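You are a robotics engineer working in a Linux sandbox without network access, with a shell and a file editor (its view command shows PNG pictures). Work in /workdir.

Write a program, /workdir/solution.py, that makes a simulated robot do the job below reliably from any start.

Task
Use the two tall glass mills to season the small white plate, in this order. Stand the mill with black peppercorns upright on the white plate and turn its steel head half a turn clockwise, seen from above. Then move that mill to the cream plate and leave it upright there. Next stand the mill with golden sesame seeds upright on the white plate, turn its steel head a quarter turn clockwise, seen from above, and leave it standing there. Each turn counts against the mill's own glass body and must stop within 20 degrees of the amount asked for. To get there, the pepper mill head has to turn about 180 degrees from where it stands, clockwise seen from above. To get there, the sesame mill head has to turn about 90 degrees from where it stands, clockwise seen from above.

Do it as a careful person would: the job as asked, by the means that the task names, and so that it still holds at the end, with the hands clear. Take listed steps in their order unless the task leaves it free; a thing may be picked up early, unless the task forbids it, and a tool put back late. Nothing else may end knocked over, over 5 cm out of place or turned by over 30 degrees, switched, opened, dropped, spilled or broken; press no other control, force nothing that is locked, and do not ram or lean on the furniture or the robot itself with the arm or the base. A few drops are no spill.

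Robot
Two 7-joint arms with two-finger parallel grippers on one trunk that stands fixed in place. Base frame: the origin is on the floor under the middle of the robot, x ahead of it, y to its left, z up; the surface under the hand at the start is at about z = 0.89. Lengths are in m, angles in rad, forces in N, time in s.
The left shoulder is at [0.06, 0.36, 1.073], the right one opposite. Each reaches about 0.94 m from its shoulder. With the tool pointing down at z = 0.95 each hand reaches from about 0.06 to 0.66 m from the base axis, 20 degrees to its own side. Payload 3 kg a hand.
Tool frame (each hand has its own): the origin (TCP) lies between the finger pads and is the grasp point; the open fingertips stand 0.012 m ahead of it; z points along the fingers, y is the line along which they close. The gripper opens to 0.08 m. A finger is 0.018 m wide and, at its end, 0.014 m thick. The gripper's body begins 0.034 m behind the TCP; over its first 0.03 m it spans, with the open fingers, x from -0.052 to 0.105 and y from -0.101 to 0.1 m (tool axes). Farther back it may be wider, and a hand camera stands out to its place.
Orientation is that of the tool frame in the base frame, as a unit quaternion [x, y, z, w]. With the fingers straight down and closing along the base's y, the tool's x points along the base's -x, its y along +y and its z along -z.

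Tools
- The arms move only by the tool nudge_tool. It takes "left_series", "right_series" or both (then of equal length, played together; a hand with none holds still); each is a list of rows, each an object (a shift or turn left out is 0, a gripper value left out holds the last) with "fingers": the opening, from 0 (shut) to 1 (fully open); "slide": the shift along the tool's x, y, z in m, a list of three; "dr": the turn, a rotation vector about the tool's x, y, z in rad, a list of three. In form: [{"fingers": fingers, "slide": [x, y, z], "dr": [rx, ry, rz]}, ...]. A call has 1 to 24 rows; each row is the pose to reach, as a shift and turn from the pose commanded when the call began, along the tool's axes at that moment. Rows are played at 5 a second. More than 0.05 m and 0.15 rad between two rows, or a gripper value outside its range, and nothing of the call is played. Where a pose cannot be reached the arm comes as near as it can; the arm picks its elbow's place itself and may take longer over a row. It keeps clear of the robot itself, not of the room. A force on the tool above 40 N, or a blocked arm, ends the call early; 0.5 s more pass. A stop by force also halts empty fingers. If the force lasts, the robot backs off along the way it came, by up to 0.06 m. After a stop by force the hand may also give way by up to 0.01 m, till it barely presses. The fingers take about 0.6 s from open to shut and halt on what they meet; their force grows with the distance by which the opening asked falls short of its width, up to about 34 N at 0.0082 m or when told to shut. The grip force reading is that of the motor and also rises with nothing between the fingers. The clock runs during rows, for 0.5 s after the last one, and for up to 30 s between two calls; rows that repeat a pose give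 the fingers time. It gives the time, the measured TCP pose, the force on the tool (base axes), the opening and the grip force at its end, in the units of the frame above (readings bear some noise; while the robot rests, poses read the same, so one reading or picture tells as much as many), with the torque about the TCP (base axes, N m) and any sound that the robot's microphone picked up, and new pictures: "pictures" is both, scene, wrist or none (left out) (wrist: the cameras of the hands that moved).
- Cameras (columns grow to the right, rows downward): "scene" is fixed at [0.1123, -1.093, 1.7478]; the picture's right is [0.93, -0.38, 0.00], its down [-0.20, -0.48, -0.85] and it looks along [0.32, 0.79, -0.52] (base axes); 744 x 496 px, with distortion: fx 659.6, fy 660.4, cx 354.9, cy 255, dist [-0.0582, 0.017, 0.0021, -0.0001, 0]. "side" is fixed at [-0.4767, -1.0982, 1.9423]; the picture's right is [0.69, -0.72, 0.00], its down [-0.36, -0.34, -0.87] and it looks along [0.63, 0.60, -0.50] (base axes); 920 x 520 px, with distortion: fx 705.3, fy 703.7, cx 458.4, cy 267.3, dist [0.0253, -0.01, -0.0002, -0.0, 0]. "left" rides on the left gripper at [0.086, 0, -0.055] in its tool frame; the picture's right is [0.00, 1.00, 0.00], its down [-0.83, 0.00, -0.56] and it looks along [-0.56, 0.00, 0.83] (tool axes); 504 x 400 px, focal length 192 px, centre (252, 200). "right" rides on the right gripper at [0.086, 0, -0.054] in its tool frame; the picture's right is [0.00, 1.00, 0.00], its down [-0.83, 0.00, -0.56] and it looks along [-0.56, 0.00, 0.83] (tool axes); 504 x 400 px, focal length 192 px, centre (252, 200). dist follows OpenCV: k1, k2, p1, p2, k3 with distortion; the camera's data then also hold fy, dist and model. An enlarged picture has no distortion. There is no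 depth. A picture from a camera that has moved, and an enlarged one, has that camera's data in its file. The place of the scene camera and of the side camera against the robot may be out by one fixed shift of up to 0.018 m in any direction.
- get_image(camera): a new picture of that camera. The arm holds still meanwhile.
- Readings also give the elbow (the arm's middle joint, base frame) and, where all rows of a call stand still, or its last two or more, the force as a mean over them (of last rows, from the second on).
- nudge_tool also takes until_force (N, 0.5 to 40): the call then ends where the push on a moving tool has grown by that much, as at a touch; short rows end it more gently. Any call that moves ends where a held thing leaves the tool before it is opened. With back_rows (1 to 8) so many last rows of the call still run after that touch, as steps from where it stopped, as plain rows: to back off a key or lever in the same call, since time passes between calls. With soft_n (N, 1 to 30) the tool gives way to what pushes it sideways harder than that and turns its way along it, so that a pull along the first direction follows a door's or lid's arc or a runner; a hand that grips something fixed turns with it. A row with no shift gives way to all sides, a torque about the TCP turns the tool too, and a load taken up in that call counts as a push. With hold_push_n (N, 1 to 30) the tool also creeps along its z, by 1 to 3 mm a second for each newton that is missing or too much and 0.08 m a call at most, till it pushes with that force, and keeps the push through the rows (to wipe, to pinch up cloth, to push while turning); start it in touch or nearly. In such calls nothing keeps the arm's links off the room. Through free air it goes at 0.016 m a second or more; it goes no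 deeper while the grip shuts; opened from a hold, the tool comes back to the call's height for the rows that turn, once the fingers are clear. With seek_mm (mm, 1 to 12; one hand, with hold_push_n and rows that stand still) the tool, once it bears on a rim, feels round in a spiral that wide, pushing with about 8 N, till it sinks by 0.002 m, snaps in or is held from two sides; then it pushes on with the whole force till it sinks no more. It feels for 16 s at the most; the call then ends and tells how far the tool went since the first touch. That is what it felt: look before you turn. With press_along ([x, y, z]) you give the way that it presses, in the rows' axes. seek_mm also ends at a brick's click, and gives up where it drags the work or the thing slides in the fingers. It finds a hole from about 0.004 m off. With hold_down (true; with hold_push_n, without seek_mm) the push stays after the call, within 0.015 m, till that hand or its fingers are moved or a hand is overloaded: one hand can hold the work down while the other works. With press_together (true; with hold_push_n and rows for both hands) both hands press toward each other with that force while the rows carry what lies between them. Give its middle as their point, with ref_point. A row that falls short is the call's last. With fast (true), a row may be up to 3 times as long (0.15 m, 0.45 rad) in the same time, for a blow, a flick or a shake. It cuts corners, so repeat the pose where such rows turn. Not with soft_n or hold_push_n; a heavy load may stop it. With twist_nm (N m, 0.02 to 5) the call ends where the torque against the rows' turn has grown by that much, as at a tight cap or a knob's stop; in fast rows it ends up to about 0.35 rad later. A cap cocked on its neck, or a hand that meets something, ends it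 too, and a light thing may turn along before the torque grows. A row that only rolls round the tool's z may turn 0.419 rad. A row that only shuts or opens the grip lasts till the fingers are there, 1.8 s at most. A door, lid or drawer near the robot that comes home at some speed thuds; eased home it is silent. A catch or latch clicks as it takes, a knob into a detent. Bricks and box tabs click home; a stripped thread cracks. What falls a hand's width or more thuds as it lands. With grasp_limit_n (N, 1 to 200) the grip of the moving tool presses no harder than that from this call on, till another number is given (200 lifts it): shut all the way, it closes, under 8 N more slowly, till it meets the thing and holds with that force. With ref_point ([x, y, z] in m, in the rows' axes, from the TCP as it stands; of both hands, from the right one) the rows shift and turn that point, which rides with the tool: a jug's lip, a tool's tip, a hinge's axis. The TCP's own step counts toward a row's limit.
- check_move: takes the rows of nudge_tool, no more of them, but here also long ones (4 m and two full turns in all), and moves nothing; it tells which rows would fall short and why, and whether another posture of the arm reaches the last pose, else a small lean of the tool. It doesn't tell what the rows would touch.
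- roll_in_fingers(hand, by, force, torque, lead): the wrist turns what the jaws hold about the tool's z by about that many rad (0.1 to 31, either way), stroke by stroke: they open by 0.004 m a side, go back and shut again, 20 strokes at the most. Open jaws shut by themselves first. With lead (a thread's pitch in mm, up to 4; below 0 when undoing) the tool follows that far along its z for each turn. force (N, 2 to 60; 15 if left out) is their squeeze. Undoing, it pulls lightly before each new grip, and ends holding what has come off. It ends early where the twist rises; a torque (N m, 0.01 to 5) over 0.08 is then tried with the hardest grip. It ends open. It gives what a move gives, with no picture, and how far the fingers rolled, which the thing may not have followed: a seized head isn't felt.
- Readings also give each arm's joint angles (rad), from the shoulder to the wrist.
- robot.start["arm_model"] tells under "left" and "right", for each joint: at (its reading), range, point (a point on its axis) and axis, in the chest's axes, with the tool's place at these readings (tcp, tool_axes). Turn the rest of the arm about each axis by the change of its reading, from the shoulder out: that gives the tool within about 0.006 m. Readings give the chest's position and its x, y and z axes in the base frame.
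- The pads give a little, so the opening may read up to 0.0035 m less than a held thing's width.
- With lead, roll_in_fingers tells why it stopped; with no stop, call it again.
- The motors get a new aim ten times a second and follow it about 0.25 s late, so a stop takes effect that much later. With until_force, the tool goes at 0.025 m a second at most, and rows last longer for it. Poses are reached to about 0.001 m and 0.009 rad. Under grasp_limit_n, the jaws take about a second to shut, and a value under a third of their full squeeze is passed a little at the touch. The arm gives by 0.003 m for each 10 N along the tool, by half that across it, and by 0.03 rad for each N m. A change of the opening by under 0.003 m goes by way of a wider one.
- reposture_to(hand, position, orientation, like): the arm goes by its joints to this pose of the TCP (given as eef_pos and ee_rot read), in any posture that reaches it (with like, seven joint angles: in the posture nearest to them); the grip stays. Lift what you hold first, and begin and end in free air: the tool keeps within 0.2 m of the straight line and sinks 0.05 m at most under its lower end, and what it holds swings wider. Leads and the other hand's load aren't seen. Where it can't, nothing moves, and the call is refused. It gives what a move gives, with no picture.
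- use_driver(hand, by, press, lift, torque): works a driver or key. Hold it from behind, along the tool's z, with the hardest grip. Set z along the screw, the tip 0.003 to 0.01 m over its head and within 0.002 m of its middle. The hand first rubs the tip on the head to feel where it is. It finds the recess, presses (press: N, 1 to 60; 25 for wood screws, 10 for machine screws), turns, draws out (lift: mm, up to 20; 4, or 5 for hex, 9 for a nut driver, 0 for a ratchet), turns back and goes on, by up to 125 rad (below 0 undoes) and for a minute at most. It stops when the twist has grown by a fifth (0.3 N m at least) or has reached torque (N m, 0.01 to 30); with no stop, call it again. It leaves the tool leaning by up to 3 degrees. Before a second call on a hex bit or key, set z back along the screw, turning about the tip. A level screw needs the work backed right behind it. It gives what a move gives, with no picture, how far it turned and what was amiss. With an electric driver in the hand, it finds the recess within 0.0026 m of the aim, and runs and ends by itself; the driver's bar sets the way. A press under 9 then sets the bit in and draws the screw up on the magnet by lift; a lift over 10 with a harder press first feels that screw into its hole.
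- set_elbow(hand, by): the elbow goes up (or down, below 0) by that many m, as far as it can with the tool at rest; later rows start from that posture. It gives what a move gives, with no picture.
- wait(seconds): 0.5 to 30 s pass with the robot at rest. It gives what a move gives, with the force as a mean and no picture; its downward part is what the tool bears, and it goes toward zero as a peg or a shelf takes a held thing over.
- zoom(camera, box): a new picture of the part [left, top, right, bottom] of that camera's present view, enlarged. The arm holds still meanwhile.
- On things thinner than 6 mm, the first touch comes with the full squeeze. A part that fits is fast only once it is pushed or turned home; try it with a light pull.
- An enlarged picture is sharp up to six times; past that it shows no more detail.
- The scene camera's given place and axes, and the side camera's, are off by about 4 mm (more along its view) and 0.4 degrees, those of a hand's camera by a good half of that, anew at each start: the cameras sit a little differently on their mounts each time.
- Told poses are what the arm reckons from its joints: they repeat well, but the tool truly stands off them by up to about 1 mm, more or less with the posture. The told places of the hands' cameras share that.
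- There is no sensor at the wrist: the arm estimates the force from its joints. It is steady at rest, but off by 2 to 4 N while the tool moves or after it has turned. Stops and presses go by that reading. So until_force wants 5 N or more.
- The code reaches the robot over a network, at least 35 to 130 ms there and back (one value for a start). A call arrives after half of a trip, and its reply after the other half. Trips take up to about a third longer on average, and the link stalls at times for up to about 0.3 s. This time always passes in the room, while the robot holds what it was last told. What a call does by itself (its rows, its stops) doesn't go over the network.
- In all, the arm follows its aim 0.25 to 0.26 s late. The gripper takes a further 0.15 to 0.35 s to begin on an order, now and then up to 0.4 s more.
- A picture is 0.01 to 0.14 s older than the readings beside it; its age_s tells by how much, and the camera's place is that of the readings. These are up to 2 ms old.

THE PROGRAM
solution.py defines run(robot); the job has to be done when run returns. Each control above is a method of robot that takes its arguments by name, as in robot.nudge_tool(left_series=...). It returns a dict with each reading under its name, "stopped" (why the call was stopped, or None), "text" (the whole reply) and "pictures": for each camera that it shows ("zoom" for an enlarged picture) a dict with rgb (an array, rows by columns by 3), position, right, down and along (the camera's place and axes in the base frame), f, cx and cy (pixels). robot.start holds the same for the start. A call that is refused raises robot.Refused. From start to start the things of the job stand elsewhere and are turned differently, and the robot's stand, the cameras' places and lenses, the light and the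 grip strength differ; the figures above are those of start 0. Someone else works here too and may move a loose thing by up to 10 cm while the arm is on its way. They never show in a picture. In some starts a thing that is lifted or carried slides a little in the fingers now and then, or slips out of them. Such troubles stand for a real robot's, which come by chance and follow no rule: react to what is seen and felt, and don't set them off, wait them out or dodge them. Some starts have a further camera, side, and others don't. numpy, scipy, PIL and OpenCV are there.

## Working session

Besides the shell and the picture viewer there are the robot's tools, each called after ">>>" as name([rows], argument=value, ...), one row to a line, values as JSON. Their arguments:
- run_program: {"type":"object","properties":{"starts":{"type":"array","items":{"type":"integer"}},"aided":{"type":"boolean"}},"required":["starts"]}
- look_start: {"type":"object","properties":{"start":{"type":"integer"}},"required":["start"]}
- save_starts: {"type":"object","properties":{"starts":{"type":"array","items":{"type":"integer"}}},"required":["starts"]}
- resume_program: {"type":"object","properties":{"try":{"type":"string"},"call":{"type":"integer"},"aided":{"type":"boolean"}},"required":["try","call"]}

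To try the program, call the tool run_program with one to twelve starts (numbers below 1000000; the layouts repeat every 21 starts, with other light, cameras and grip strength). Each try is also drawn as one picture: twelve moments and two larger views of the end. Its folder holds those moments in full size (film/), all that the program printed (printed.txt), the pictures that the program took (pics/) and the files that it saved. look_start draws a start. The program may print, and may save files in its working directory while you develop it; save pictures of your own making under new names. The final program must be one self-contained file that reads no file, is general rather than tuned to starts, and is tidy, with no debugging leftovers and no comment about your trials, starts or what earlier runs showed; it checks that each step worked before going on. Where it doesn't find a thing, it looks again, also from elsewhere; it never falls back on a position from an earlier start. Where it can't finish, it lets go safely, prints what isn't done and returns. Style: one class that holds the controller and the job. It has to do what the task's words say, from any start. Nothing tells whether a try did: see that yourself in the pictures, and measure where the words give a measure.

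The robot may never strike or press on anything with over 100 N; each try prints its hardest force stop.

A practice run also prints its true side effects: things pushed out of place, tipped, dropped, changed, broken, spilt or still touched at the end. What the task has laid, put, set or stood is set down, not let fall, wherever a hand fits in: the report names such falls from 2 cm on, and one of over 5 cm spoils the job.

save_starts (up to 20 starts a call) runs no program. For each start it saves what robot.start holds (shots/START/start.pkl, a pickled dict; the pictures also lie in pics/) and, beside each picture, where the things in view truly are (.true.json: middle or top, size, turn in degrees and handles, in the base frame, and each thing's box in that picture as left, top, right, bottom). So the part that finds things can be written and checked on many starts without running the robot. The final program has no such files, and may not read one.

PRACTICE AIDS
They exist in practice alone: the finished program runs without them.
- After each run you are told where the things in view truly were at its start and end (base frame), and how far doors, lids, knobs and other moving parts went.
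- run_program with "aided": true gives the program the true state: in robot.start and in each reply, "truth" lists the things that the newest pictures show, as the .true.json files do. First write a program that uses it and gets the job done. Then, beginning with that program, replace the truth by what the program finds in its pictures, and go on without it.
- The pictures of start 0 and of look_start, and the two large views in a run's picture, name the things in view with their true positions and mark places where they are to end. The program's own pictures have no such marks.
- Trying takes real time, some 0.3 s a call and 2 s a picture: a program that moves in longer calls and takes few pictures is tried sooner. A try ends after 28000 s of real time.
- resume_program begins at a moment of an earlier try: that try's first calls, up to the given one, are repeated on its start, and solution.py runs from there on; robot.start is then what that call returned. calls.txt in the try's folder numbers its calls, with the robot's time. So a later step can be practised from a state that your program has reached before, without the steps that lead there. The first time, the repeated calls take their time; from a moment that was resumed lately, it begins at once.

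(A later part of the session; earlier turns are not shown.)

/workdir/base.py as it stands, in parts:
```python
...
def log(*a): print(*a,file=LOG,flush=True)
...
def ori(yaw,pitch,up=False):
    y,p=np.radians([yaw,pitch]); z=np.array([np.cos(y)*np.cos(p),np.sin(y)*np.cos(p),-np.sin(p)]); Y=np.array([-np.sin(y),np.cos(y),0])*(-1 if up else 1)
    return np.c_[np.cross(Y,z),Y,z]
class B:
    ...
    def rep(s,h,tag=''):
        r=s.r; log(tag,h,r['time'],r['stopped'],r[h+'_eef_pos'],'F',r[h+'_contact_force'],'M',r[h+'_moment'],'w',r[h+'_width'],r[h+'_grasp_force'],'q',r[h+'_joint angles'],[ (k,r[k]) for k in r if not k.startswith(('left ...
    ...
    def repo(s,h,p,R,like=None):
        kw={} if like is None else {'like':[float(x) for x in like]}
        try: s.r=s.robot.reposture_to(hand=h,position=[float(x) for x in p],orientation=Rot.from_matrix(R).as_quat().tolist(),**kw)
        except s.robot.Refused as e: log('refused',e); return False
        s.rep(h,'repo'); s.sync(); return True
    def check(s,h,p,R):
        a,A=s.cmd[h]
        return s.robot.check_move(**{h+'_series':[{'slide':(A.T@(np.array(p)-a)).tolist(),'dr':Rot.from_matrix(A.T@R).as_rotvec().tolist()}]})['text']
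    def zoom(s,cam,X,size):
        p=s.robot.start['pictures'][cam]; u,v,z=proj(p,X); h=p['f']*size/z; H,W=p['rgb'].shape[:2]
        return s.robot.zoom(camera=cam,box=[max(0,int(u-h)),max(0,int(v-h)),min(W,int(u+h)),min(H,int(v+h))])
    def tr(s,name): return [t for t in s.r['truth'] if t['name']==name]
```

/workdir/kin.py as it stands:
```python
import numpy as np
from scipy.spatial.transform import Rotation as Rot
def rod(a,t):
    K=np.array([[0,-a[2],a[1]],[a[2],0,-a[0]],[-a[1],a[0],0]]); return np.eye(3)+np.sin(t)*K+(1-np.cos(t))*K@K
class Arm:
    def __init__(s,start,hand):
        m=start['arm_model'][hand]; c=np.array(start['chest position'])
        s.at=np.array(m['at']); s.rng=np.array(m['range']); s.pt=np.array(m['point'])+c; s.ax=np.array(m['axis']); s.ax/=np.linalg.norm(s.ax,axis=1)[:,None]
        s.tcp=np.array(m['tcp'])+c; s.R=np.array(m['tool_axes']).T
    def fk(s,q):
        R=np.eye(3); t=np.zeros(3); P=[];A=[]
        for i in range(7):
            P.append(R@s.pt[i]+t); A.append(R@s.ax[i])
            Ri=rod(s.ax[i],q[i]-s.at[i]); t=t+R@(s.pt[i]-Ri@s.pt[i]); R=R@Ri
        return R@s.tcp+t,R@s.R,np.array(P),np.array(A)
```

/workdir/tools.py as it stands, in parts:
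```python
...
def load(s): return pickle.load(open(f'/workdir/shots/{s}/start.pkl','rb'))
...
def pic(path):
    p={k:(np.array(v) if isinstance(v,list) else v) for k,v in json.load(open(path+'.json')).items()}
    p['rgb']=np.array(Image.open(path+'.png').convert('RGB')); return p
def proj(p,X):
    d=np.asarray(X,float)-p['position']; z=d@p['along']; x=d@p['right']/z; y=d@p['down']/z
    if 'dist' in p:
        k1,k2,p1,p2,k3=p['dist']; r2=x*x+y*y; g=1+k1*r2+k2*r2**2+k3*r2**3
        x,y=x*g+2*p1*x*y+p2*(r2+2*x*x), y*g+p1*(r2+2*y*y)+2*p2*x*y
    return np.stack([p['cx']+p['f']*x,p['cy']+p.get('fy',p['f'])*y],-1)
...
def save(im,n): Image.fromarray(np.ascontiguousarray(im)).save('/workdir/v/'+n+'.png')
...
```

```bash
cd /workdir; tail -n +6 $(ls -d runs/* | tail -1)/log.txt | sed 's/ q \[[^]]*\]//'
```

```text
go right 25.0 None [0.59, -0.0583, 1.089] F [-1.2, -0.1, -3.2] M [-0.06, -0.12, -0.16] w 0.058 20.6 []
go right 27.0 None [0.469, -0.1273, 1.0894] F [1.1, -0.7, -2.9] M [0.02, 0.25, -0.18] w 0.058 21.0 []
over [([0.469, -0.128, 0.985], 33.0, 0, None, [0.915, 1.054]), ([0.468, -0.128, 0.9], -132.0, 0, None, [0.89, 0.91]), ([0.469, -0.128, 1.078], None, None, 0.0, None)]
go right 30.2 stopped in row 13 (right hand): the force on the tool changed by as much as was asked; the commanded pose now lies on the row's line, as far along as the tool got [0.4693, -0.1271, 1.0704] F [-0.2, -0.3, -2.6] M [0.05, -0.11, 0.17] w 0.058 20.4 []
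down [([0.469, -0.128, 0.966], 34.0, 0, None, [0.896, 1.035]), ([0.468, -0.128, 0.9], -132.0, 0, None, [0.89, 0.91]), ([0.469, -0.128, 1.059], None, None, 0.0, None)]
go right 31.4 None [0.4693, -0.1271, 1.0705] F [-0.7, -0.1, -1.0] M [0.01, -0.15, 0.15] w 0.0798 0.0 []
open [([0.469, -0.128, 0.966], 34.0, 0, None, [0.896, 1.035]), ([0.468, -0.128, 0.9], -132.0, 0, None, [0.89, 0.91]), ([0.469, -0.128, 1.059], None, None, 0.0, None)]
go right 33.0 None [0.4694, -0.1272, 1.0704] F [-1.0, 0.4, -0.9] M [-0.01, -0.16, 0.13] w 0.058 20.8 []
shut [([0.469, -0.128, 0.966], 33.0, 0, None, [0.896, 1.035]), ([0.468, -0.128, 0.9], -132.0, 0, None, [0.89, 0.91]), ([0.469, -0.128, 1.059], None, None, 0.0, None)]
go right 34.8 None [0.4692, -0.1275, 1.0707] F [-0.7, 0.1, -0.9] M [0.04, -0.15, 0.08] w 0.058 21.1 []
turn [([0.467, -0.128, 0.966], 13.0, 1, None, [0.896, 1.036]), ([0.468, -0.128, 0.9], -132.0, 0, None, [0.89, 0.91]), ([0.468, -0.128, 1.06], None, None, -0.0, None)]
push right 37.7 None [0.4696, -0.1265, 1.0703] F [-1.7, 1.5, 6.0] M [0.37, -0.39, 0.14] w 0.058 20.5 []
push5 [([0.469, -0.127, 0.966], -2.0, 0, None, [0.896, 1.035]), ([0.468, -0.128, 0.9], -132.0, 0, None, [0.89, 0.91]), ([0.469, -0.127, 1.059], None, None, -0.1, None)]
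push right 40.5 None [0.4701, -0.1271, 1.0704] F [-0.5, 1.1, 9.6] M [0.12, -0.29, 0.03] w 0.058 20.6 []
push10 [([0.47, -0.127, 0.966], -7.0, 0, None, [0.896, 1.035]), ([0.468, -0.128, 0.9], -132.0, 0, None, [0.89, 0.91]), ([0.47, -0.127, 1.059], None, None, -9.9, None)]
push right 43.2 None [0.4707, -0.1266, 1.0702] F [-2.6, -1.2, 22.4] M [0.18, -0.5, 0.09] w 0.058 20.9 []
push20 [([0.47, -0.127, 0.966], -7.0, 0, None, [0.896, 1.035]), ([0.468, -0.128, 0.9], -132.0, 0, None, [0.89, 0.91]), ([0.47, -0.127, 1.059], None, None, -24.5, None)]
push right 46.0 None [0.4716, -0.126, 1.0698] F [-2.6, -3.2, 29.5] M [0.28, -0.88, 0.11] w 0.0578 20.7 []
push30 [([0.471, -0.126, 0.966], -8.0, 1, None, [0.896, 1.036]), ([0.468, -0.128, 0.9], -132.0, 0, None, [0.89, 0.91]), ([0.471, -0.126, 1.059], None, None, -38.7, None)]
go right 48.1 None [0.4716, -0.1257, 1.07] F [-1.6, -1.2, -0.4] M [0.25, -0.33, 0.0] w 0.0798 0.0 []
open [([0.47, -0.126, 0.966], -8.0, 0, None, [0.896, 1.035]), ([0.468, -0.128, 0.9], -132.0, 0, None, [0.89, 0.91]), ([0.47, -0.126, 1.059], None, None, -38.7, None)]
go right 49.3 None [0.4681, -0.129, 1.1349] F [-2.2, -0.9, -1.0] M [0.21, -0.38, 0.04] w 0.0798 0.0 []
up [([0.47, -0.126, 0.966], -8.0, 0, None, [0.896, 1.035]), ([0.468, -0.128, 0.9], -132.0, 0, None, [0.89, 0.91]), ([0.47, -0.126, 1.059], None, None, -38.7, None)]
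```

```bash
cd /workdir; cat >> kin.py <<'E'
def ik(a,q,p,R,n=100,W=None):
    q=np.array(q,float)
    for _ in range(n):
        t,Rt,P,A=a.fk(q); e=np.r_[p-t,Rot.from_matrix(R@Rt.T).as_rotvec()]
        if np.abs(e).max()<1e-5: break
        J=np.vstack([np.cross(A,t-P).T,A.T]); dq=J.T@np.linalg.solve(J@J.T+1e-4*np.eye(6),e)
        q=np.clip(q+dq*min(1,0.3/np.abs(dq).max()),a.rng[:,0],a.rng[:,1])
    return q,np.abs(e).max()
E
python3 -c "
from tools import *; from kin import *
exec(open('base.py').read().replace(\"open('log.txt','w')\",'None'))
rng=np.random.default_rng(0)
a=Arm(load(0),'right')
for P,R in (([0.55,-0.1,1.1],ori(0,18)),([0.5,0.0,1.1],ori(80,18))):
  S=[]
  for i in range(40):
    q,e=ik(a,np.r_[0.4,0.3,0,2,0,0,0]+rng.uniform(-1,1,7)*[1,0.3,1,0.2,2.5,1,2.5],np.array(P),R)
    if e<1e-4: S.append(q)
  for q in sorted(S,key=lambda q:q[6])[::2]: print(q.round(2),a.fk(q)[2][[3,4]].round(2).tolist())
  print()
"
```

```text
[-0.66 -0.46  1.12  2.38 -2.09  0.26 -3.65] [[0.02, -0.23, 1.37], [0.38, -0.14, 1.24]]
[ 2.18  0.87 -1.74  2.19 -2.86 -0.04 -2.51] [[-0.01, -0.12, 1.29], [0.38, -0.05, 1.23]]
[-0.97 -0.96  1.52  2.19  2.86 -0.04 -1.82] [[-0.02, -0.1, 1.26], [0.36, -0.01, 1.18]]
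[ 2.17  0.99 -1.6   2.21  2.69 -0.03 -1.61] [[-0.02, -0.1, 1.25], [0.35, -0.01, 1.17]]
[ 2.21  1.73 -1.64  2.44  2.05  0.53 -0.44] [[-0.06, -0.06, 1.03], [0.33, -0.06, 1.09]]
[ 2.1   0.49 -1.35  2.51  0.97 -0.58 -0.1 ] [[0.05, -0.18, 1.34], [0.33, -0.09, 1.08]]
[ 2.16  0.61 -1.44  2.55  0.84 -0.5   0.09] [[0.02, -0.16, 1.33], [0.33, -0.11, 1.08]]
[-0.96 -0.7   1.63  2.59  0.67 -0.45  0.3 ] [[0.01, -0.14, 1.31], [0.33, -0.13, 1.08]]
[ 2.1   1.2  -1.87  2.55 -0.83 -0.49  1.85] [[-0.02, -0.07, 1.21], [0.36, -0.18, 1.19]]

[ 1.74 -0.31 -1.14  2.37  1.65  0.59 -2.27] [[0.14, -0.41, 1.38], [0.4, -0.16, 1.22]]
[ 0.84 -0.13 -0.31  2.38  1.76  0.81 -2.23] [[0.1, -0.35, 1.4], [0.4, -0.17, 1.22]]
[ 0.66 -0.12 -0.13  2.38  1.77  0.83 -2.23] [[0.1, -0.34, 1.4], [0.4, -0.17, 1.22]]
[ 0.58 -0.12 -0.05  2.38  1.77  0.84 -2.23] [[0.1, -0.34, 1.4], [0.4, -0.17, 1.22]]
[ 0.42 -0.12  0.1   2.39  1.78  0.85 -2.22] [[0.1, -0.34, 1.4], [0.4, -0.17, 1.21]]
[ 0.2  -0.13  0.31  2.39  1.79  0.88 -2.22] [[0.09, -0.33, 1.4], [0.4, -0.17, 1.21]]
[-0.45 -0.21  0.92  2.39  1.84  0.99 -2.19] [[0.07, -0.29, 1.39], [0.4, -0.17, 1.21]]
[-1.03  1.09  1.62  2.53 -0.32 -0.07 -0.9 ] [[0.27, -0.56, 1.22], [0.39, -0.2, 1.11]]
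[-1.    1.34  1.54  2.39 -1.3   0.13 -0.14] [[0.3, -0.57, 1.14], [0.45, -0.22, 1.08]]
[-0.73  0.63  1.14  2.16 -1.75 -0.58  0.71] [[0.27, -0.45, 1.31], [0.52, -0.22, 1.1]]
[-0.73  0.63  1.14  2.16 -1.75 -0.58  0.71] [[0.27, -0.45, 1.31], [0.52, -0.22, 1.1]]
[-0.73  0.63  1.14  2.16 -1.75 -0.58  0.71] [[0.27, -0.45, 1.31], [0.52, -0.22, 1.1]]
[-0.73  0.63  1.14  2.16 -1.75 -0.58  0.71] [[0.27, -0.45, 1.31], [0.52, -0.22, 1.1]]
[-0.73  0.63  1.14  2.16 -1.75 -0.58  0.71] [[0.27, -0.45, 1.31], [0.52, -0.22, 1.1]]
[-0.74  0.65  1.16  2.16 -1.77 -0.56  0.72] [[0.27, -0.45, 1.3], [0.52, -0.22, 1.1]]
[-0.83  0.96  1.43  2.01 -2.56 -0.34  1.39] [[0.3, -0.5, 1.24], [0.55, -0.21, 1.15]]
[-0.83  1.02  1.51  1.98 -2.86 -0.32  1.7 ] [[0.3, -0.5, 1.23], [0.55, -0.21, 1.17]]
```

```bash
cd /workdir; cat > exp.py <<'E'
def st(b,tag):
    log(tag,[(t['centre'],t.get('yaw'),t.get('tilt'),t.get('now'),t.get('foot_top_z')) for t in b.r['truth'] if 'pepper mill' in t['name'] or (t['name']=='side plate' and t['size'][0]<0.19)])
def run(robot):
    b=B(robot); seen={}
    for cam,box in (('left',[252,120,504,300]),('left',[170,210,290,270]),('right',[150,200,330,290]),('right',[0,180,200,300]),('left',[270,150,330,250]),('left',[330,150,400,250])):
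        for t in robot.zoom(camera=cam,box=box)['truth']: seen[(t['name'],tuple(t['centre']))]=t
    pickle.dump(seen,open('seen.pkl','wb'))
    D=[]
    for h,sg in (('left',-1),('right',1)):
        a=Arm(robot.start,h); P=np.array([0.5,-0.25*sg,1.1]); R=ori(0,5,True)
        q,e=ik(a,[0,-0.3,0,2.5,2.6,0,0.5],P,R); log(q,e)
        b.repo(h,P,R,q)
    robot.get_image(camera='scene'); robot.get_image(camera='side'); pickle.dump({k:v for k,v in b.r.items() if k!='pictures'},open('r1.pkl','wb'))
    h='right'
    def go(P,R):
        q0=b.r[h+'_joint angles']; ok=b.go(h,P,R); D.append((h,q0,b.r[h+'_joint angles'],P,R,ok))
    b.go('left',[0.5,0.4,1.12])
    go([0.6,-0.15,1.05],ori(0,5,True)); go([0.6,0.0,1.02],ori(10,5,True)); go([0.45,0.0,1.02],ori(10,5,True)); go([0.45,0.0,1.02],ori(40,5,True)); go([0.45,0.0,1.02],ori(70,5,True)); go([0.4,0.1,1.02],ori(90,5,True));
    go([0.4,-0.2,1.02],ori(90,5,True)); go([0.6,-0.25,1.02],ori(60,5,True)); go([0.65,-0.25,1.02],ori(30,5,True))
    for by in (-0.05,-0.05,0.2):
        b.r=robot.set_elbow(hand=h,by=by); b.rep(h,'elbow'); log(b.r[h+'_elbow'])
    robot.get_image(camera='scene'); robot.get_image(camera='side'); pickle.dump({k:v for k,v in b.r.items() if k!='pictures'},open('r2.pkl','wb'))
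    pickle.dump(D,open('D.pkl','wb'))
E
cat base.py kin.py exp.py > solution.py; python3 -c "
from tools import *; from kin import *
exec(open('base.py').read().replace(\"open('log.txt','w')\",'None'))
for h,sg in (('left',-1),('right',1)):
    a=Arm(load(3),h); P=np.array([0.5,-0.25*sg,1.1]); R=ori(0,5,True)
    print(ik(a,[0,-0.3,0,2.5,2.6,0,0.5],P,R))
    print(ik(a,[0,-0.3,0,2.5,-2.6,0,-0.5],P,R))
"
```

```text
(array([-0.8391, -1.49  ,  1.4544,  2.7436,  2.8623,  0.4467,  1.6852]), np.float64(5.748939139802128e-05))
(array([ 0.2522, -0.5417,  0.0618,  2.8156, -2.6406,  0.6651, -0.3461]), np.float64(1.0617264110113211e-06))
(array([-0.8388, -1.4908,  1.4549,  2.7437,  2.8623,  0.4466,  1.6861]), np.float64(5.7901765429546846e-05))
(array([ 0.2522, -0.542 ,  0.0616,  2.816 , -2.6409,  0.6652, -0.346 ]), np.float64(1.0658830309484557e-06))
```

```bash
cd /workdir; python3 - <<'E'
s=open('exp.py').read()
s=s.replace("[0,-0.3,0,2.5,2.6,0,0.5]","[0,-0.3,0,2.5,-2.6,0,-0.5]")
i=s.index("    b.go('left',[0.5,0.4"); j=s.index("    for by in")
s=s[:i]+"""    b.go('left',[0.5,0.38,1.15],ori(25,5,True))
    go([0.6,-0.15,1.05],ori(0,5,True)); go([0.6,0.0,1.02],ori(10,5,True)); go([0.45,0.0,1.02],ori(10,5,True)); go([0.35,0.0,1.02],ori(0,5,True)); go([0.35,0.0,1.02],ori(30,5,True)); go([0.4,0.0,1.02],ori(-20,5,True));
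    go([0.38,-0.3,1.02],ori(-50,5,True)); go([0.6,-0.3,1.02],ori(-30,5,True)); go([0.7,-0.25,1.02],ori(0,5,True)); go([0.7,-0.25,1.02],ori(20,5,True)); go([0.65,-0.05,1.02],ori(0,5,True))
"""+s[j:]
open('exp.py','w').write(s)
E
cat base.py kin.py exp.py > solution.py
```

```text
(no output)
```

>>> run_program(starts=[3], aided=true)

```text
start 3: the program ran to its end; ended at 35 s after 27 calls; force stops 0; side effects: none; picture: runs/007_start3/film.png
truly, at the start (base frame, m): pepper mill middle [0.704, 0.121, 0.959], turned 156.0 degrees; side plate middle [0.526, 0.02, 0.9], turned -75.0 degrees; pepper mill head middle [0.704, 0.121, 1.053], turned to 0.0 degrees (shut 0.0, open 360.0); side plate middle [0.601, -0.253, 0.9], turned 180.0 degrees; sesame mill middle [0.782, -0.042, 0.959], turned -167.0 degrees; sesame mill head middle [0.782, -0.042, 1.053], turned to 0.0 degrees (shut 0.0, open 360.0); cotton glove middle [0.735, -0.184, 1.342], its own corners [[0.681, -0.134, 1.339], [0.697, -0.165, 1.267], [0.772, -0.226, 1.265], [0.761, -0.197, 1.436]], 22% lying open; ladle middle [0.743, 0.136, 1.326], turned -38.0 degrees; serving spoon middle [0.746, 0.099, 1.323], turned -38.0 degrees; palm scrubber middle [0.736, -0.082, 1.36], turned -150.0 degrees; palm scrubber middle [0.754, -0.113, 1.352], turned -150.0 degrees; narrow turner middle [0.744, 0.051, 1.327], turned -38.0 degrees; cotton glove middle [0.767, -0.18, 1.342], its own corners [[0.73, -0.138, 1.265], [0.741, -0.167, 1.436], [0.821, -0.23, 1.339], [0.805, -0.199, 1.267]], 23% lying open; rubber glove middle [0.74, -0.3, 1.285], its own corners [[0.672, -0.261, 1.217], [0.675, -0.28, 1.226], [0.799, -0.334, 1.149], [0.775, -0.308, 1.449]], 15% lying open; wide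 turner middle [0.746, 0.006, 1.32], turned -38.0 degrees; rubber glove middle [0.762, -0.287, 1.285], its own corners [[0.696, -0.244, 1.217], [0.727, -0.279, 1.448], [0.826, -0.312, 1.149], [0.805, -0.294, 1.234]], 16% lying open
truly, at the end (base frame, m): pepper mill middle [0.704, 0.121, 0.959], turned 156.0 degrees; side plate middle [0.526, 0.02, 0.9], turned -75.0 degrees; pepper mill head middle [0.704, 0.121, 1.053], turned to 0.0 degrees (shut 0.0, open 360.0); side plate middle [0.601, -0.253, 0.9], turned 180.0 degrees; sesame mill middle [0.782, -0.042, 0.959], turned -167.0 degrees; sesame mill head middle [0.782, -0.042, 1.053], turned to 0.0 degrees (shut 0.0, open 360.0); spice jar cap middle [0.883, 0.067, 0.994], turned -90.0 degrees; peppercorn jar middle [0.883, 0.067, 0.938], turned -90.0 degrees; spice jar cap middle [0.883, 0.126, 0.994], turned -90.0 degrees; mug middle [0.58, 0.32, 0.937], turned 110.0 degrees; wooden spatula middle [0.745, -0.045, 1.285], turned -38.0 degrees; rock sugar jar middle [0.883, 0.126, 0.938], turned -90.0 degrees; slotted wooden block middle [0.88, -0.225, 0.985], turned -90.0 degrees; wide turner middle [0.746, 0.006, 1.32], turned -38.0 degrees; spice jar cap middle [0.883, 0.188, 0.994], turned -90.0 degrees; cereal bowl middle [0.59, 0.52, 0.921], turned -90.0 degrees
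truly, parts that move: pepper mill head turns from 0 (shut) to 360 (open) degrees: 0 at the start, 0 to 0 on the way, 0 at the end; sesame mill head turns from 0 (shut) to 360 (open) degrees: 0 at the start, 0 to 0 on the way, 0 at the end; kitchen scale tare button slides from 0 (shut) to 2 (open) mm: -0 at the start, -0 to -0 on the way, -0 at the end; small tongs arm turns from 0 (shut) to 3 (open) degrees: -0 at the start, -0 to -0 on the way, -0 at the end
```

```bash
cd /workdir; d=$(ls -d runs/* | tail -1); cat $d/log.txt | sed 's/ F \[.* q / /'; python3 -c "
import pickle
for k,t in pickle.load(open('$d/seen.pkl','rb')).items():
    if t['centre'][2]<1.15: print(k,t.get('size'),t.get('yaw'),t.get('foot_top_z'))"
```

```text
[ 0.2522 -0.5417  0.0618  2.8156 -2.6406  0.6651 -0.3461] 1.0617264110113211e-06
repo left 4.8 None [0.4995, 0.2498, 1.0991] [0.244, -0.541, 0.072, 2.819, -2.646, 0.668, -0.34] []
[ 0.2522 -0.542   0.0616  2.816  -2.6409  0.6652 -0.346 ] 1.0658830309484557e-06
repo right 9.1 None [0.4999, -0.2502, 1.0996] [0.246, -0.541, 0.068, 2.817, -2.646, 0.663, -0.337] []
go left 10.9 None [0.5002, 0.3799, 1.1499] [0.0, -0.675, 0.052, 2.806, -2.271, 0.637, -0.679] []
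go right 12.7 None [0.5995, -0.1499, 1.0501] [0.302, -0.026, 0.176, 2.471, -2.505, 0.881, -0.386] []
go right 14.5 None [0.6005, 0.0002, 1.0202] [0.419, 0.227, 0.283, 2.246, -2.475, 0.951, -0.457] []
go right 16.1 None [0.4508, -0.0001, 1.0194] [0.548, -0.038, 0.414, 2.595, -2.218, 1.087, -0.449] []
go right 17.4 None [0.3505, -0.0003, 1.02] [0.705, -0.106, 0.581, 2.672, -1.74, 1.299, -0.541] []
go right 19.0 None [0.3502, 0.0003, 1.0201] [0.635, -0.295, 0.445, 2.833, -2.482, 0.941, -0.239] []
go right 21.1 None [0.4003, 0.0005, 1.0201] [0.674, 0.136, 0.567, 2.416, -1.545, 1.571, -0.613] []
go right 23.9 None [0.3794, -0.3003, 1.0203] [0.501, -0.365, 0.37, 2.943, -1.332, 1.47, -0.555] []
go right 26.0 None [0.5996, -0.3004, 1.0206] [0.218, 0.01, 0.129, 2.541, -2.135, 1.136, -0.49] []
go right 27.6 None [0.6997, -0.2502, 1.0208] [0.136, 0.195, 0.075, 2.255, -2.85, 0.817, -0.197] []
go right 28.4 None [0.7005, -0.2498, 1.0217] [0.209, 0.194, -0.002, 2.251, -2.862, 0.805, -0.182] [('right hand out of reach, approached as far as the arm can', 'row 1 (row 1: joint 5 at its end (1 is at the shoulder); short by 0.0 m and 0.105 rad)')]
go right 30.3 None [0.7204, -0.0449, 1.0204] [0.487, 0.508, 0.166, 1.838, -1.988, 1.148, -0.763] []
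elbow right 32.2 None [0.721, -0.0454, 1.0208] [-0.23, 0.815, 1.044, 1.888, -2.365, 1.518, -0.976] []
[0.3281, -0.35, 1.2599]
elbow right 33.3 None [0.7208, -0.0449, 1.0205] [-0.367, 1.049, 1.251, 1.916, -2.571, 1.662, -1.122] []
[0.3559, -0.39, 1.208]
elbow right 35.0 None [0.7208, -0.0455, 1.0207] [0.148, 0.569, 0.56, 1.857, -2.121, 1.285, -0.82] [('right hand out of reach, approached as far as the arm can', 'row 1')]
[0.2799, -0.2827, 1.3021]
('pepper mill', (0.704, 0.121, 0.959)) [0.061, 0.061, 0.139] 156.0 [0.89, 1.029]
('side plate', (0.526, 0.02, 0.9)) [0.18, 0.177, 0.02] -75.0 [0.89, 0.91]
('pepper mill head', (0.704, 0.121, 1.053)) None None None
('side plate', (0.601, -0.253, 0.9)) [0.2, 0.197, 0.02] 180.0 [0.89, 0.91]
('sesame mill', (0.782, -0.042, 0.959)) [0.061, 0.061, 0.139] -167.0 [0.89, 1.029]
('sesame mill head', (0.782, -0.042, 1.053)) None None None
```

```bash
cd /workdir; python3 - <<'E'
from tools import *; from kin import *
np.set_printoptions(precision=3,suppress=True,linewidth=200)
D=pickle.load(open('runs/007_start3/D.pkl','rb')); a=Arm(load(3),'right')
def sim(q0,q1,W):
    p0,R0=a.fk(q0)[:2]; p1,R1=a.fk(q1)[:2]; w=Rot.from_matrix(R1@R0.T).as_rotvec(); q=np.array(q0)
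    for k in range(1,31):
        p=p0+(p1-p0)*k/30; R=Rot.from_rotvec(w*k/30).as_matrix()@R0
        for _ in range(2):
            t,Rt,P,A=a.fk(q); e=np.r_[p-t,Rot.from_matrix(R@Rt.T).as_rotvec()]
            J=np.vstack([np.cross(A,t-P).T,A.T]); q=q+(W[:,None]*J.T)@np.linalg.solve(J*W@J.T+1e-6*np.eye(6),e)
    return q
for h,q0,q1,*_ in D: print(np.array(q1)-q0, sim(q0,q1,np.ones(7))-q1)
E
cat > model.py <<'E'
import numpy as np
LINK_BALLS=[
 (0,0,0,-0.30,0.075),(0,0,0,-0.20,0.06),(1,0,0,-0.13,0.058),(1,0,-0.035,-0.065,0.058),(1,0,-0.03,0,0.058),(1,0,-0.075,0,0.057),
 (2,0,0.03,0,0.058),(2,0,0.075,0,0.057),(2,0,0.035,0.065,0.058),(2,0,0,0.13,0.058),(2,0,0,0.18,0.058),
 (3,0,0,0.23,0.058),(3,0.04,0.03,0.275,0.058),(3,0.0825,0.058,0.316,0.055),(3,0.0825,0.02,0.316,0.052),
 (4,0.0825,-0.02,0.316,0.052),(4,0.0825,-0.058,0.316,0.055),(4,0.04,-0.03,0.357,0.058),(4,0,0,0.405,0.058),
 (5,0,0,0.47,0.058),(5,0,0.035,0.515,0.05),(5,0,0.075,0.56,0.033),(5,0,0.087,0.605,0.033),(5,0,0.092,0.65,0.036),(5,0,0.08,0.70,0.052),(5,0,0.035,0.70,0.05),
 (6,0,-0.009,0.70,0.052),(6,-0.044,-0.009,0.70,0.05),(6,-0.088,0,0.662,0.048),(6,-0.088,0,0.70,0.047),(6,-0.088,0,0.735,0.047),
 (7,-0.088,0,0.77,0.047),(7,-0.088,-0.06,0.778,0.032)]
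E
python3 - <<'E'
from tools import *; from kin import *; from model import *
st=load(3); ims=[]
F=sorted(glob.glob('runs/007_start3/pics/*_s*.png'))[2:]; print(F)
for f,rn in zip(F,(1,1,2,2)):
    p=pic(f[:-4]); r=pickle.load(open(f'runs/007_start3/r{rn}.pkl','rb')); im=p['rgb'].copy()
    for h in('left','right'):
        a=Arm(st,h); _,_,P0,A0=a.fk(np.zeros(7)); q=r[h+'_joint angles']; R=np.eye(3);t=np.zeros(3);T=[(R,t)]
        for i in range(7):
            Ri=rod(A0[i],q[i]); t=t+R@(P0[i]-Ri@P0[i]); R=R@Ri; T.append((R,t))
        for l,x,y,z,rad in LINK_BALLS:
            X=T[l][0]@(P0[0]+[x,y,z])+T[l][1]; d=(X-p['position'])@p['along']
            if d>0.3: cv2.circle(im,tuple(proj(p,X).astype(int).tolist()),int(p['f']*rad/d),(0,255,0) if h=='left' else (255,0,0),1)
    ims.append(cv2.copyMakeBorder(im,0,520-im.shape[0],0,920-im.shape[1],0))
save(np.vstack([np.hstack(ims[:2]),np.hstack(ims[2:])]),'ov')
E
```

```text
[ 0.056  0.515  0.108 -0.344  0.137  0.22  -0.047] [ 0.004  0.    -0.004  0.    -0.     0.    -0.   ]
[ 0.117  0.253  0.107 -0.225  0.03   0.07  -0.071] [ 0.001 -0.    -0.001 -0.     0.    -0.     0.   ]
[ 0.129 -0.265  0.131  0.349  0.257  0.136  0.008] [ 0.001  0.    -0.001  0.    -0.     0.    -0.   ]
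[ 0.157 -0.068  0.167  0.077  0.478  0.212 -0.092] [ 0.003  0.    -0.003  0.    -0.     0.    -0.   ]
[-0.07  -0.189 -0.136  0.161 -0.742 -0.358  0.302] [ 0.005  0.001 -0.006  0.    -0.     0.001 -0.001]
[ 0.039  0.431  0.122 -0.417  0.937  0.63  -0.374] [ 0.006 -0.001 -0.006  0.     0.    -0.001 -0.   ]
[-0.173 -0.501 -0.197  0.527  0.213 -0.101  0.058] [ 0.008  0.001 -0.008 -0.    -0.001  0.003  0.001]
[-0.283  0.375 -0.241 -0.402 -0.803 -0.334  0.065] [ 0.01 -0.   -0.01 -0.    0.   -0.    0.  ]
[-0.082  0.185 -0.054 -0.286 -0.715 -0.319  0.293] [-0.001  0.     0.001  0.    -0.     0.    -0.   ]
[ 0.073 -0.001 -0.077 -0.004 -0.012 -0.012  0.015] [-0.075  0.     0.076  0.001 -0.     0.004 -0.014]
[ 0.278  0.314  0.168 -0.413  0.874  0.343 -0.581] [-0.003  0.     0.003  0.    -0.001  0.001 -0.   ]
['runs/007_start3/pics/010_scene.png', 'runs/007_start3/pics/011_side.png', 'runs/007_start3/pics/031_scene.png', 'runs/007_start3/pics/032_side.png']
```

View /workdir/v/ov.png

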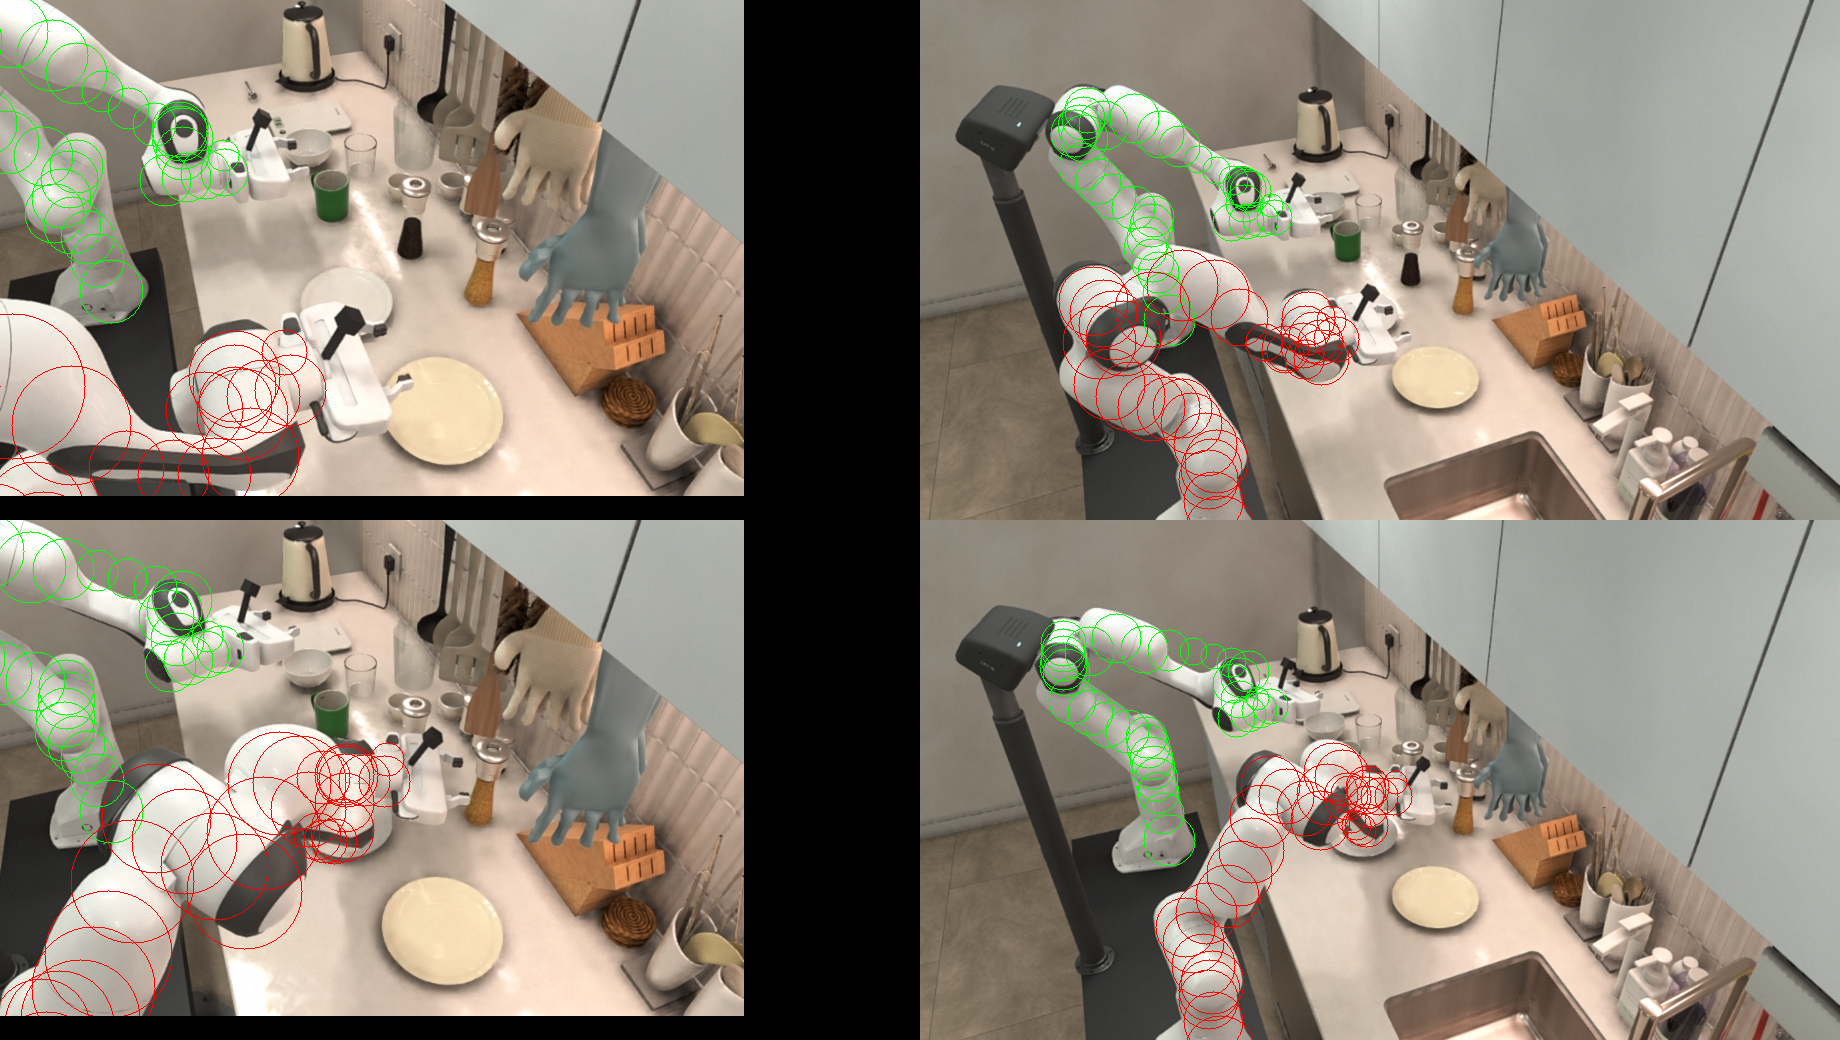

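```bash
cd /workdir; cat > exp.py <<'E'
def st(b,tag):
    log('  >>',tag,[(t['centre'],t.get('yaw'),t.get('tilt'),t.get('now'),t.get('foot_top_z')) for t in b.r['truth'] if 'pepper mill' in t['name'] or (t['name']=='side plate' and t['size'][0]<0.19)])
def run(robot):
    b=B(robot); h='right'; Z=np.array([0,0,1.]); R=ori(0,3,True)
    b.go('left',[0.35,0.3,1.3])
    a=Arm(robot.start,h); P=np.array([0.5,-0.1,1.12]); q,e=ik(a,[0,-0.3,0.3,2.5,-2.6,0,-0.5],P,R); b.repo(h,P,R,q)
    robot.get_image(camera=h)
    m=np.array([0.705,-0.038,0.89]); w=np.array([0.468,-0.128,0.89])
    b.go(h,m+[-0.12,0,0.105],pictures='wrist'); st(b,'pre'); m[:2]=b.tr('pepper mill')[0]['centre'][:2]
    b.go(h,m+[-0.05,0,0.105],pictures='wrist'); st(b,'pre'); m[:2]=b.tr('pepper mill')[0]['centre'][:2]
    b.go(h,m+[0,0,0.105],pictures='wrist'); st(b,'at')
    if np.linalg.norm(m[:2]-b.tr('pepper mill')[0]['centre'][:2])>0.01: return
    for z in (0.075,0.09,0.131,0.112,0.102):
        b.go(h,m+Z*z); b.go(h,f=0,pictures='wrist' if z==0.102 else 'none'); st(b,'grip%g'%z)
        if z!=0.102: b.go(h,f=1)
    b.go(h,m+Z*(z+0.03),step=0.01); ok=b.go(h,w+Z*(z+0.03),step=0.02,pictures='both'); st(b,'over')
    if not ok: return
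    b.go(h,w+Z*(z+0.005),step=0.004,until_force=6,pictures='both'); st(b,'down')
    h='left'; a=Arm(robot.start,h); P=w+Z*0.26; R=ori(-135,90); q,e=ik(a,b.r[h+'_joint angles'],P,R); log(q,e)
    b.go(h,P,R,pictures='both'); log(b.check(h,w+Z*0.182,R))
    b.go(h,w+Z*0.182,step=0.015); b.go(h,f=0); st(b,'head')
    for y in (-180,-225,-250,-270,-90): log(y,b.check(h,w+Z*0.182,ori(y,90)))
    b.go(h,R=ori(-225,90),ang=0.1,pictures='both'); st(b,'turned')
    b.go(h,f=1); b.go(h,P); st(b,'end')
E
cat base.py kin.py exp.py > solution.py
```

```text
(no output)
```

>>> run_program(starts=[7], aided=true)

```text
start 7: the program ran to its end; ended at 50 s after 35 calls; force stops 0; side effects: pepper mill is still touched; picture: runs/008_start7/film.png
truly, at the start (base frame, m): pepper mill middle [0.705, -0.038, 0.959], turned 26.0 degrees; side plate middle [0.468, -0.128, 0.9], turned -132.0 degrees; pepper mill head middle [0.705, -0.038, 1.053], turned to 0.0 degrees (shut 0.0, open 360.0); side plate middle [0.748, -0.265, 0.9], turned 85.0 degrees; sesame mill middle [0.831, -0.059, 0.959], turned -12.0 degrees; sesame mill head middle [0.831, -0.059, 1.053], turned to 0.0 degrees (shut 0.0, open 360.0); cotton glove middle [0.785, -0.184, 1.342], its own corners [[0.731, -0.134, 1.339], [0.747, -0.165, 1.267], [0.822, -0.226, 1.265], [0.811, -0.197, 1.436]], 22% lying open; rubber glove middle [0.79, -0.299, 1.285], its own corners [[0.722, -0.261, 1.217], [0.725, -0.28, 1.226], [0.849, -0.334, 1.149], [0.825, -0.307, 1.449]], 15% lying open; ladle middle [0.793, 0.136, 1.326], turned -38.0 degrees; cotton glove loop middle [0.794, -0.182, 1.447], turned -91.0 degrees; rubber glove loop middle [0.794, -0.293, 1.46], turned -91.0 degrees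; serving spoon middle [0.796, 0.099, 1.323], turned -38.0 degrees; rubber glove middle [0.812, -0.286, 1.285], its own corners [[0.746, -0.244, 1.217], [0.777, -0.279, 1.448], [0.876, -0.311, 1.149], [0.855, -0.293, 1.234]], 16% lying open; cotton glove middle [0.817, -0.18, 1.342], its own corners [[0.78, -0.138, 1.265], [0.791, -0.167, 1.436], [0.871, -0.23, 1.339], [0.855, -0.199, 1.267]], 23% lying open; palm scrubber middle [0.786, -0.082, 1.36], turned -150.0 degrees; rubber glove loop middle [0.808, -0.293, 1.46], turned -91.0 degrees
truly, at the end (base frame, m): pepper mill middle [0.468, -0.129, 0.966], turned 26.0 degrees; side plate middle [0.468, -0.128, 0.9], turned -132.0 degrees; pepper mill head middle [0.468, -0.129, 1.059], turned to -90.3 degrees (shut 0.0, open 360.0); side plate middle [0.748, -0.265, 0.9], turned 85.0 degrees; sesame mill middle [0.831, -0.059, 0.959], turned -12.0 degrees; sesame mill head middle [0.831, -0.059, 1.053], turned to 0.0 degrees (shut 0.0, open 360.0); wooden spatula middle [0.795, -0.045, 1.285], turned -38.0 degrees; palm scrubber middle [0.786, -0.082, 1.36], turned -150.0 degrees; cotton glove middle [0.785, -0.184, 1.342], its own corners [[0.731, -0.134, 1.339], [0.747, -0.165, 1.267], [0.822, -0.226, 1.265], [0.811, -0.197, 1.436]], 22% lying open; wide turner middle [0.796, 0.006, 1.32], turned -38.0 degrees; palm scrubber middle [0.804, -0.113, 1.352], turned -150.0 degrees; rubber glove middle [0.79, -0.299, 1.285], its own corners [[0.722, -0.261, 1.217], [0.725, -0.28, 1.226], [0.849, -0.334, 1.149], [0.825, -0.307, 1.449]], 15% lying open; rubber glove middle [0.812, -0.286, 1.285], its own corners [[0.746, -0.244, 1.217], [0.777, -0.279, 1.448], [0.876, -0.311, 1.149], [0.855, -0.293, 1.234]], 16%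 lying open; cotton glove middle [0.817, -0.18, 1.342], its own corners [[0.78, -0.138, 1.265], [0.791, -0.167, 1.436], [0.871, -0.23, 1.339], [0.855, -0.199, 1.267]], 23% lying open; narrow turner middle [0.794, 0.051, 1.327], turned -38.0 degrees; serving spoon middle [0.796, 0.099, 1.323], turned -38.0 degrees
truly, parts that move: pepper mill head turns from 0 (shut) to 360 (open) degrees: 0 at the start, -90.3 to 0 on the way, -90.3 at the end; sesame mill head turns from 0 (shut) to 360 (open) degrees: 0 at the start, 0 to 0 on the way, 0 at the end
```

```bash
cd /workdir; d=$(ls -d runs/* | tail -1); cat $d/log.txt | sed 's/ q \[[^]]*\]//; s/ M \[[^]]*\]//; s/None, //g'; ls $d/pics/*.png | xargs -n1 basename | tr '\n' ' '
```

```text
go left 1.8 None [0.3502, 0.2992, 1.2997] F [-0.1, 0.5, 1.8] w 0.08 0.0 []
repo right 5.5 None [0.4997, -0.1003, 1.1198] F [2.3, 2.8, -4.4] w 0.08 0.0 []
go right 7.4 None [0.5851, -0.0378, 0.9946] F [1.9, 2.0, -3.7] w 0.08 0.0 []
  >> pre [([0.705, -0.038, 0.959], 26.0, 0, [0.89, 1.029]), ([0.468, -0.128, 0.9], -132.0, 0, [0.89, 0.91]), ([0.705, -0.038, 1.053], 0.0, None)]
go right 8.5 None [0.6551, -0.0378, 0.9945] F [1.2, 1.3, -3.2] w 0.08 0.1 []
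  >> pre [([0.705, -0.038, 0.959], 26.0, 0, [0.89, 1.029]), ([0.468, -0.128, 0.9], -132.0, 0, [0.89, 0.91]), ([0.705, -0.038, 1.053], 0.0, None)]
go right 9.5 None [0.7052, -0.0376, 0.9946] F [1.4, 2.8, -2.9] w 0.08 0.1 []
  >> at [([0.705, -0.038, 0.959], 26.0, 0, [0.89, 1.029]), ([0.468, -0.128, 0.9], -132.0, 0, [0.89, 0.91]), ([0.705, -0.038, 1.053], 0.0, None)]
go right 10.5 None [0.705, -0.0374, 0.9644] F [2.1, 1.5, -3.1] w 0.08 0.1 []
go right 12.4 None [0.7048, -0.0372, 0.9644] F [3.0, 2.4, -4.0] w 0.0443 20.7 []
  >> grip0.075 [([0.705, -0.039, 0.959], 26.0, 0, [0.89, 1.029]), ([0.468, -0.128, 0.9], -132.0, 0, [0.89, 0.91]), ([0.705, -0.039, 1.053], 0.0, None)]
go right 14.0 None [0.7048, -0.0372, 0.9644] F [3.0, 2.1, -3.6] w 0.08 0.1 []
go right 14.7 None [0.7048, -0.0372, 0.9792] F [2.1, 2.6, -4.7] w 0.08 0.1 []
go right 16.7 None [0.7049, -0.0374, 0.9794] F [2.7, 2.1, -3.7] w 0.0428 20.9 []
  >> grip0.09 [([0.705, -0.039, 0.959], 26.0, 0, [0.89, 1.029]), ([0.468, -0.128, 0.9], -132.0, 0, [0.89, 0.91]), ([0.705, -0.039, 1.053], 0.0, None)]
go right 18.1 None [0.7049, -0.0374, 0.9793] F [2.6, 2.4, -3.4] w 0.0798 0.1 []
go right 19.0 None [0.7044, -0.0379, 1.0204] F [3.9, 3.0, -4.4] w 0.0798 0.1 []
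go right 20.7 None [0.7043, -0.0376, 1.0206] F [4.8, 2.8, -4.4] w 0.0456 20.8 []
  >> grip0.131 [([0.705, -0.039, 0.959], 26.0, 0, [0.89, 1.029]), ([0.468, -0.128, 0.9], -132.0, 0, [0.89, 0.91]), ([0.705, -0.039, 1.053], 0.0, None)]
go right 21.9 None [0.7043, -0.0376, 1.0205] F [5.0, 2.8, -4.8] w 0.0796 0.0 []
go right 22.6 None [0.7045, -0.0371, 1.0019] F [3.0, 3.0, -4.3] w 0.0796 0.1 []
go right 24.5 None [0.7049, -0.0373, 1.0018] F [2.1, 2.3, -4.3] w 0.042 20.7 []
  >> grip0.112 [([0.705, -0.039, 0.959], 26.0, 0, [0.89, 1.029]), ([0.468, -0.128, 0.9], -132.0, 0, [0.89, 0.91]), ([0.705, -0.039, 1.053], 0.0, None)]
go right 25.7 None [0.7049, -0.0373, 1.0018] F [1.6, 2.5, -4.9] w 0.08 0.1 []
go right 26.5 None [0.7052, -0.0374, 0.9918] F [2.9, 3.0, -3.3] w 0.08 0.0 []
go right 28.4 None [0.7052, -0.0373, 0.9917] F [3.0, 2.5, -4.6] w 0.0422 21.0 []
  >> grip0.102 [([0.705, -0.039, 0.959], 26.0, 0, [0.89, 1.029]), ([0.468, -0.128, 0.9], -132.0, 0, [0.89, 0.91]), ([0.705, -0.039, 1.053], 0.0, None)]
go right 29.7 None [0.7049, -0.0373, 1.021] F [3.1, 1.6, -7.1] w 0.0422 21.1 []
go right 32.9 None [0.4689, -0.1281, 1.0215] F [2.3, 2.4, -6.8] w 0.0422 21.1 []
  >> over [([0.469, -0.129, 0.986], 26.0, 0, [0.917, 1.056]), ([0.468, -0.128, 0.9], -132.0, 0, [0.89, 0.91]), ([0.469, -0.129, 1.08], 0.0, None)]
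go right 35.2 stopped in row 7 (right hand): the force on the tool changed by as much as was asked; the commanded pose now lies on the row's line, as far along as the tool got [0.4682, -0.1281, 1.0012] F [1.3, -0.2, -0.6] w 0.0422 20.9 []
  >> down [([0.468, -0.129, 0.966], 26.0, 0, [0.896, 1.035]), ([0.468, -0.128, 0.9], -132.0, 0, [0.89, 0.91]), ([0.468, -0.129, 1.059], 0.0, None)]
[ 0.7132  0.2439  0.1854  1.5499 -0.0456  1.3519 -1.4531] 9.354763648439235e-06
go left 39.8 None [0.4678, -0.128, 1.1494] F [2.4, 2.8, 2.7] w 0.08 0.0 []
every row is in reach
go left 41.6 None [0.4682, -0.1284, 1.0717] F [3.1, 4.1, 2.6] w 0.08 0.0 []
go left 43.3 None [0.4683, -0.1285, 1.0719] F [3.1, 1.9, 3.3] w 0.0588 21.1 []
  >> head [([0.468, -0.129, 0.966], 26.0, 0, [0.896, 1.035]), ([0.468, -0.128, 0.9], -132.0, 0, [0.89, 0.91]), ([0.468, -0.129, 1.059], 0.0, None)]
-180 every row is in reach
-225 every row is in reach
-250 every row is in reach
-270 every row is in reach
-90 every row is in reach
go left 47.5 None [0.4682, -0.1286, 1.0721] F [4.7, -1.2, 1.2] w 0.0588 20.8 []
  >> turned [([0.468, -0.128, 0.966], 26.0, 0, [0.896, 1.036]), ([0.468, -0.128, 0.9], -132.0, 0, [0.89, 0.91]), ([0.468, -0.128, 1.059], -90.3, None)]
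go left 48.5 None [0.4683, -0.1285, 1.072] F [3.9, 2.0, 2.7] w 0.0798 0.0 []
go left 49.6 None [0.4679, -0.1279, 1.1499] F [3.6, 2.8, 3.3] w 0.0798 0.0 []
  >> end [([0.468, -0.129, 0.966], 26.0, 0, [0.896, 1.035]), ([0.468, -0.128, 0.9], -132.0, 0, [0.89, 0.91]), ([0.468, -0.129, 1.059], -90.3, None)]
000_left.png 000_right.png 000_scene.png 000_side.png 004_right.png 005_right.png 006_right.png 007_right.png 024_right.png 027_right.png 027_scene.png 028_right.png 028_scene.png 029_left.png 029_scene.png 038_left.png 038_scene.png 
```

```bash
cd /workdir; cat >> tools.py <<'E'
def grid(ims,n,name,size=None):
    if size: ims=[cv2.resize(i,size,interpolation=cv2.INTER_AREA) for i in ims]
    ims=list(ims)+[np.zeros_like(ims[0])]*(-len(ims)%n)
    save(np.vstack([np.hstack(ims[i:i+n]) for i in range(0,len(ims),n)]),name)
E
python3 -c "
from tools import *
grid([pic('runs/008_start7/pics/'+n)['rgb'] for n in '004_right 005_right 006_right 024_right 027_right 028_right 029_left 038_left 038_scene'.split()],3,'g',(504,400))"
```

```text
(no output)
```

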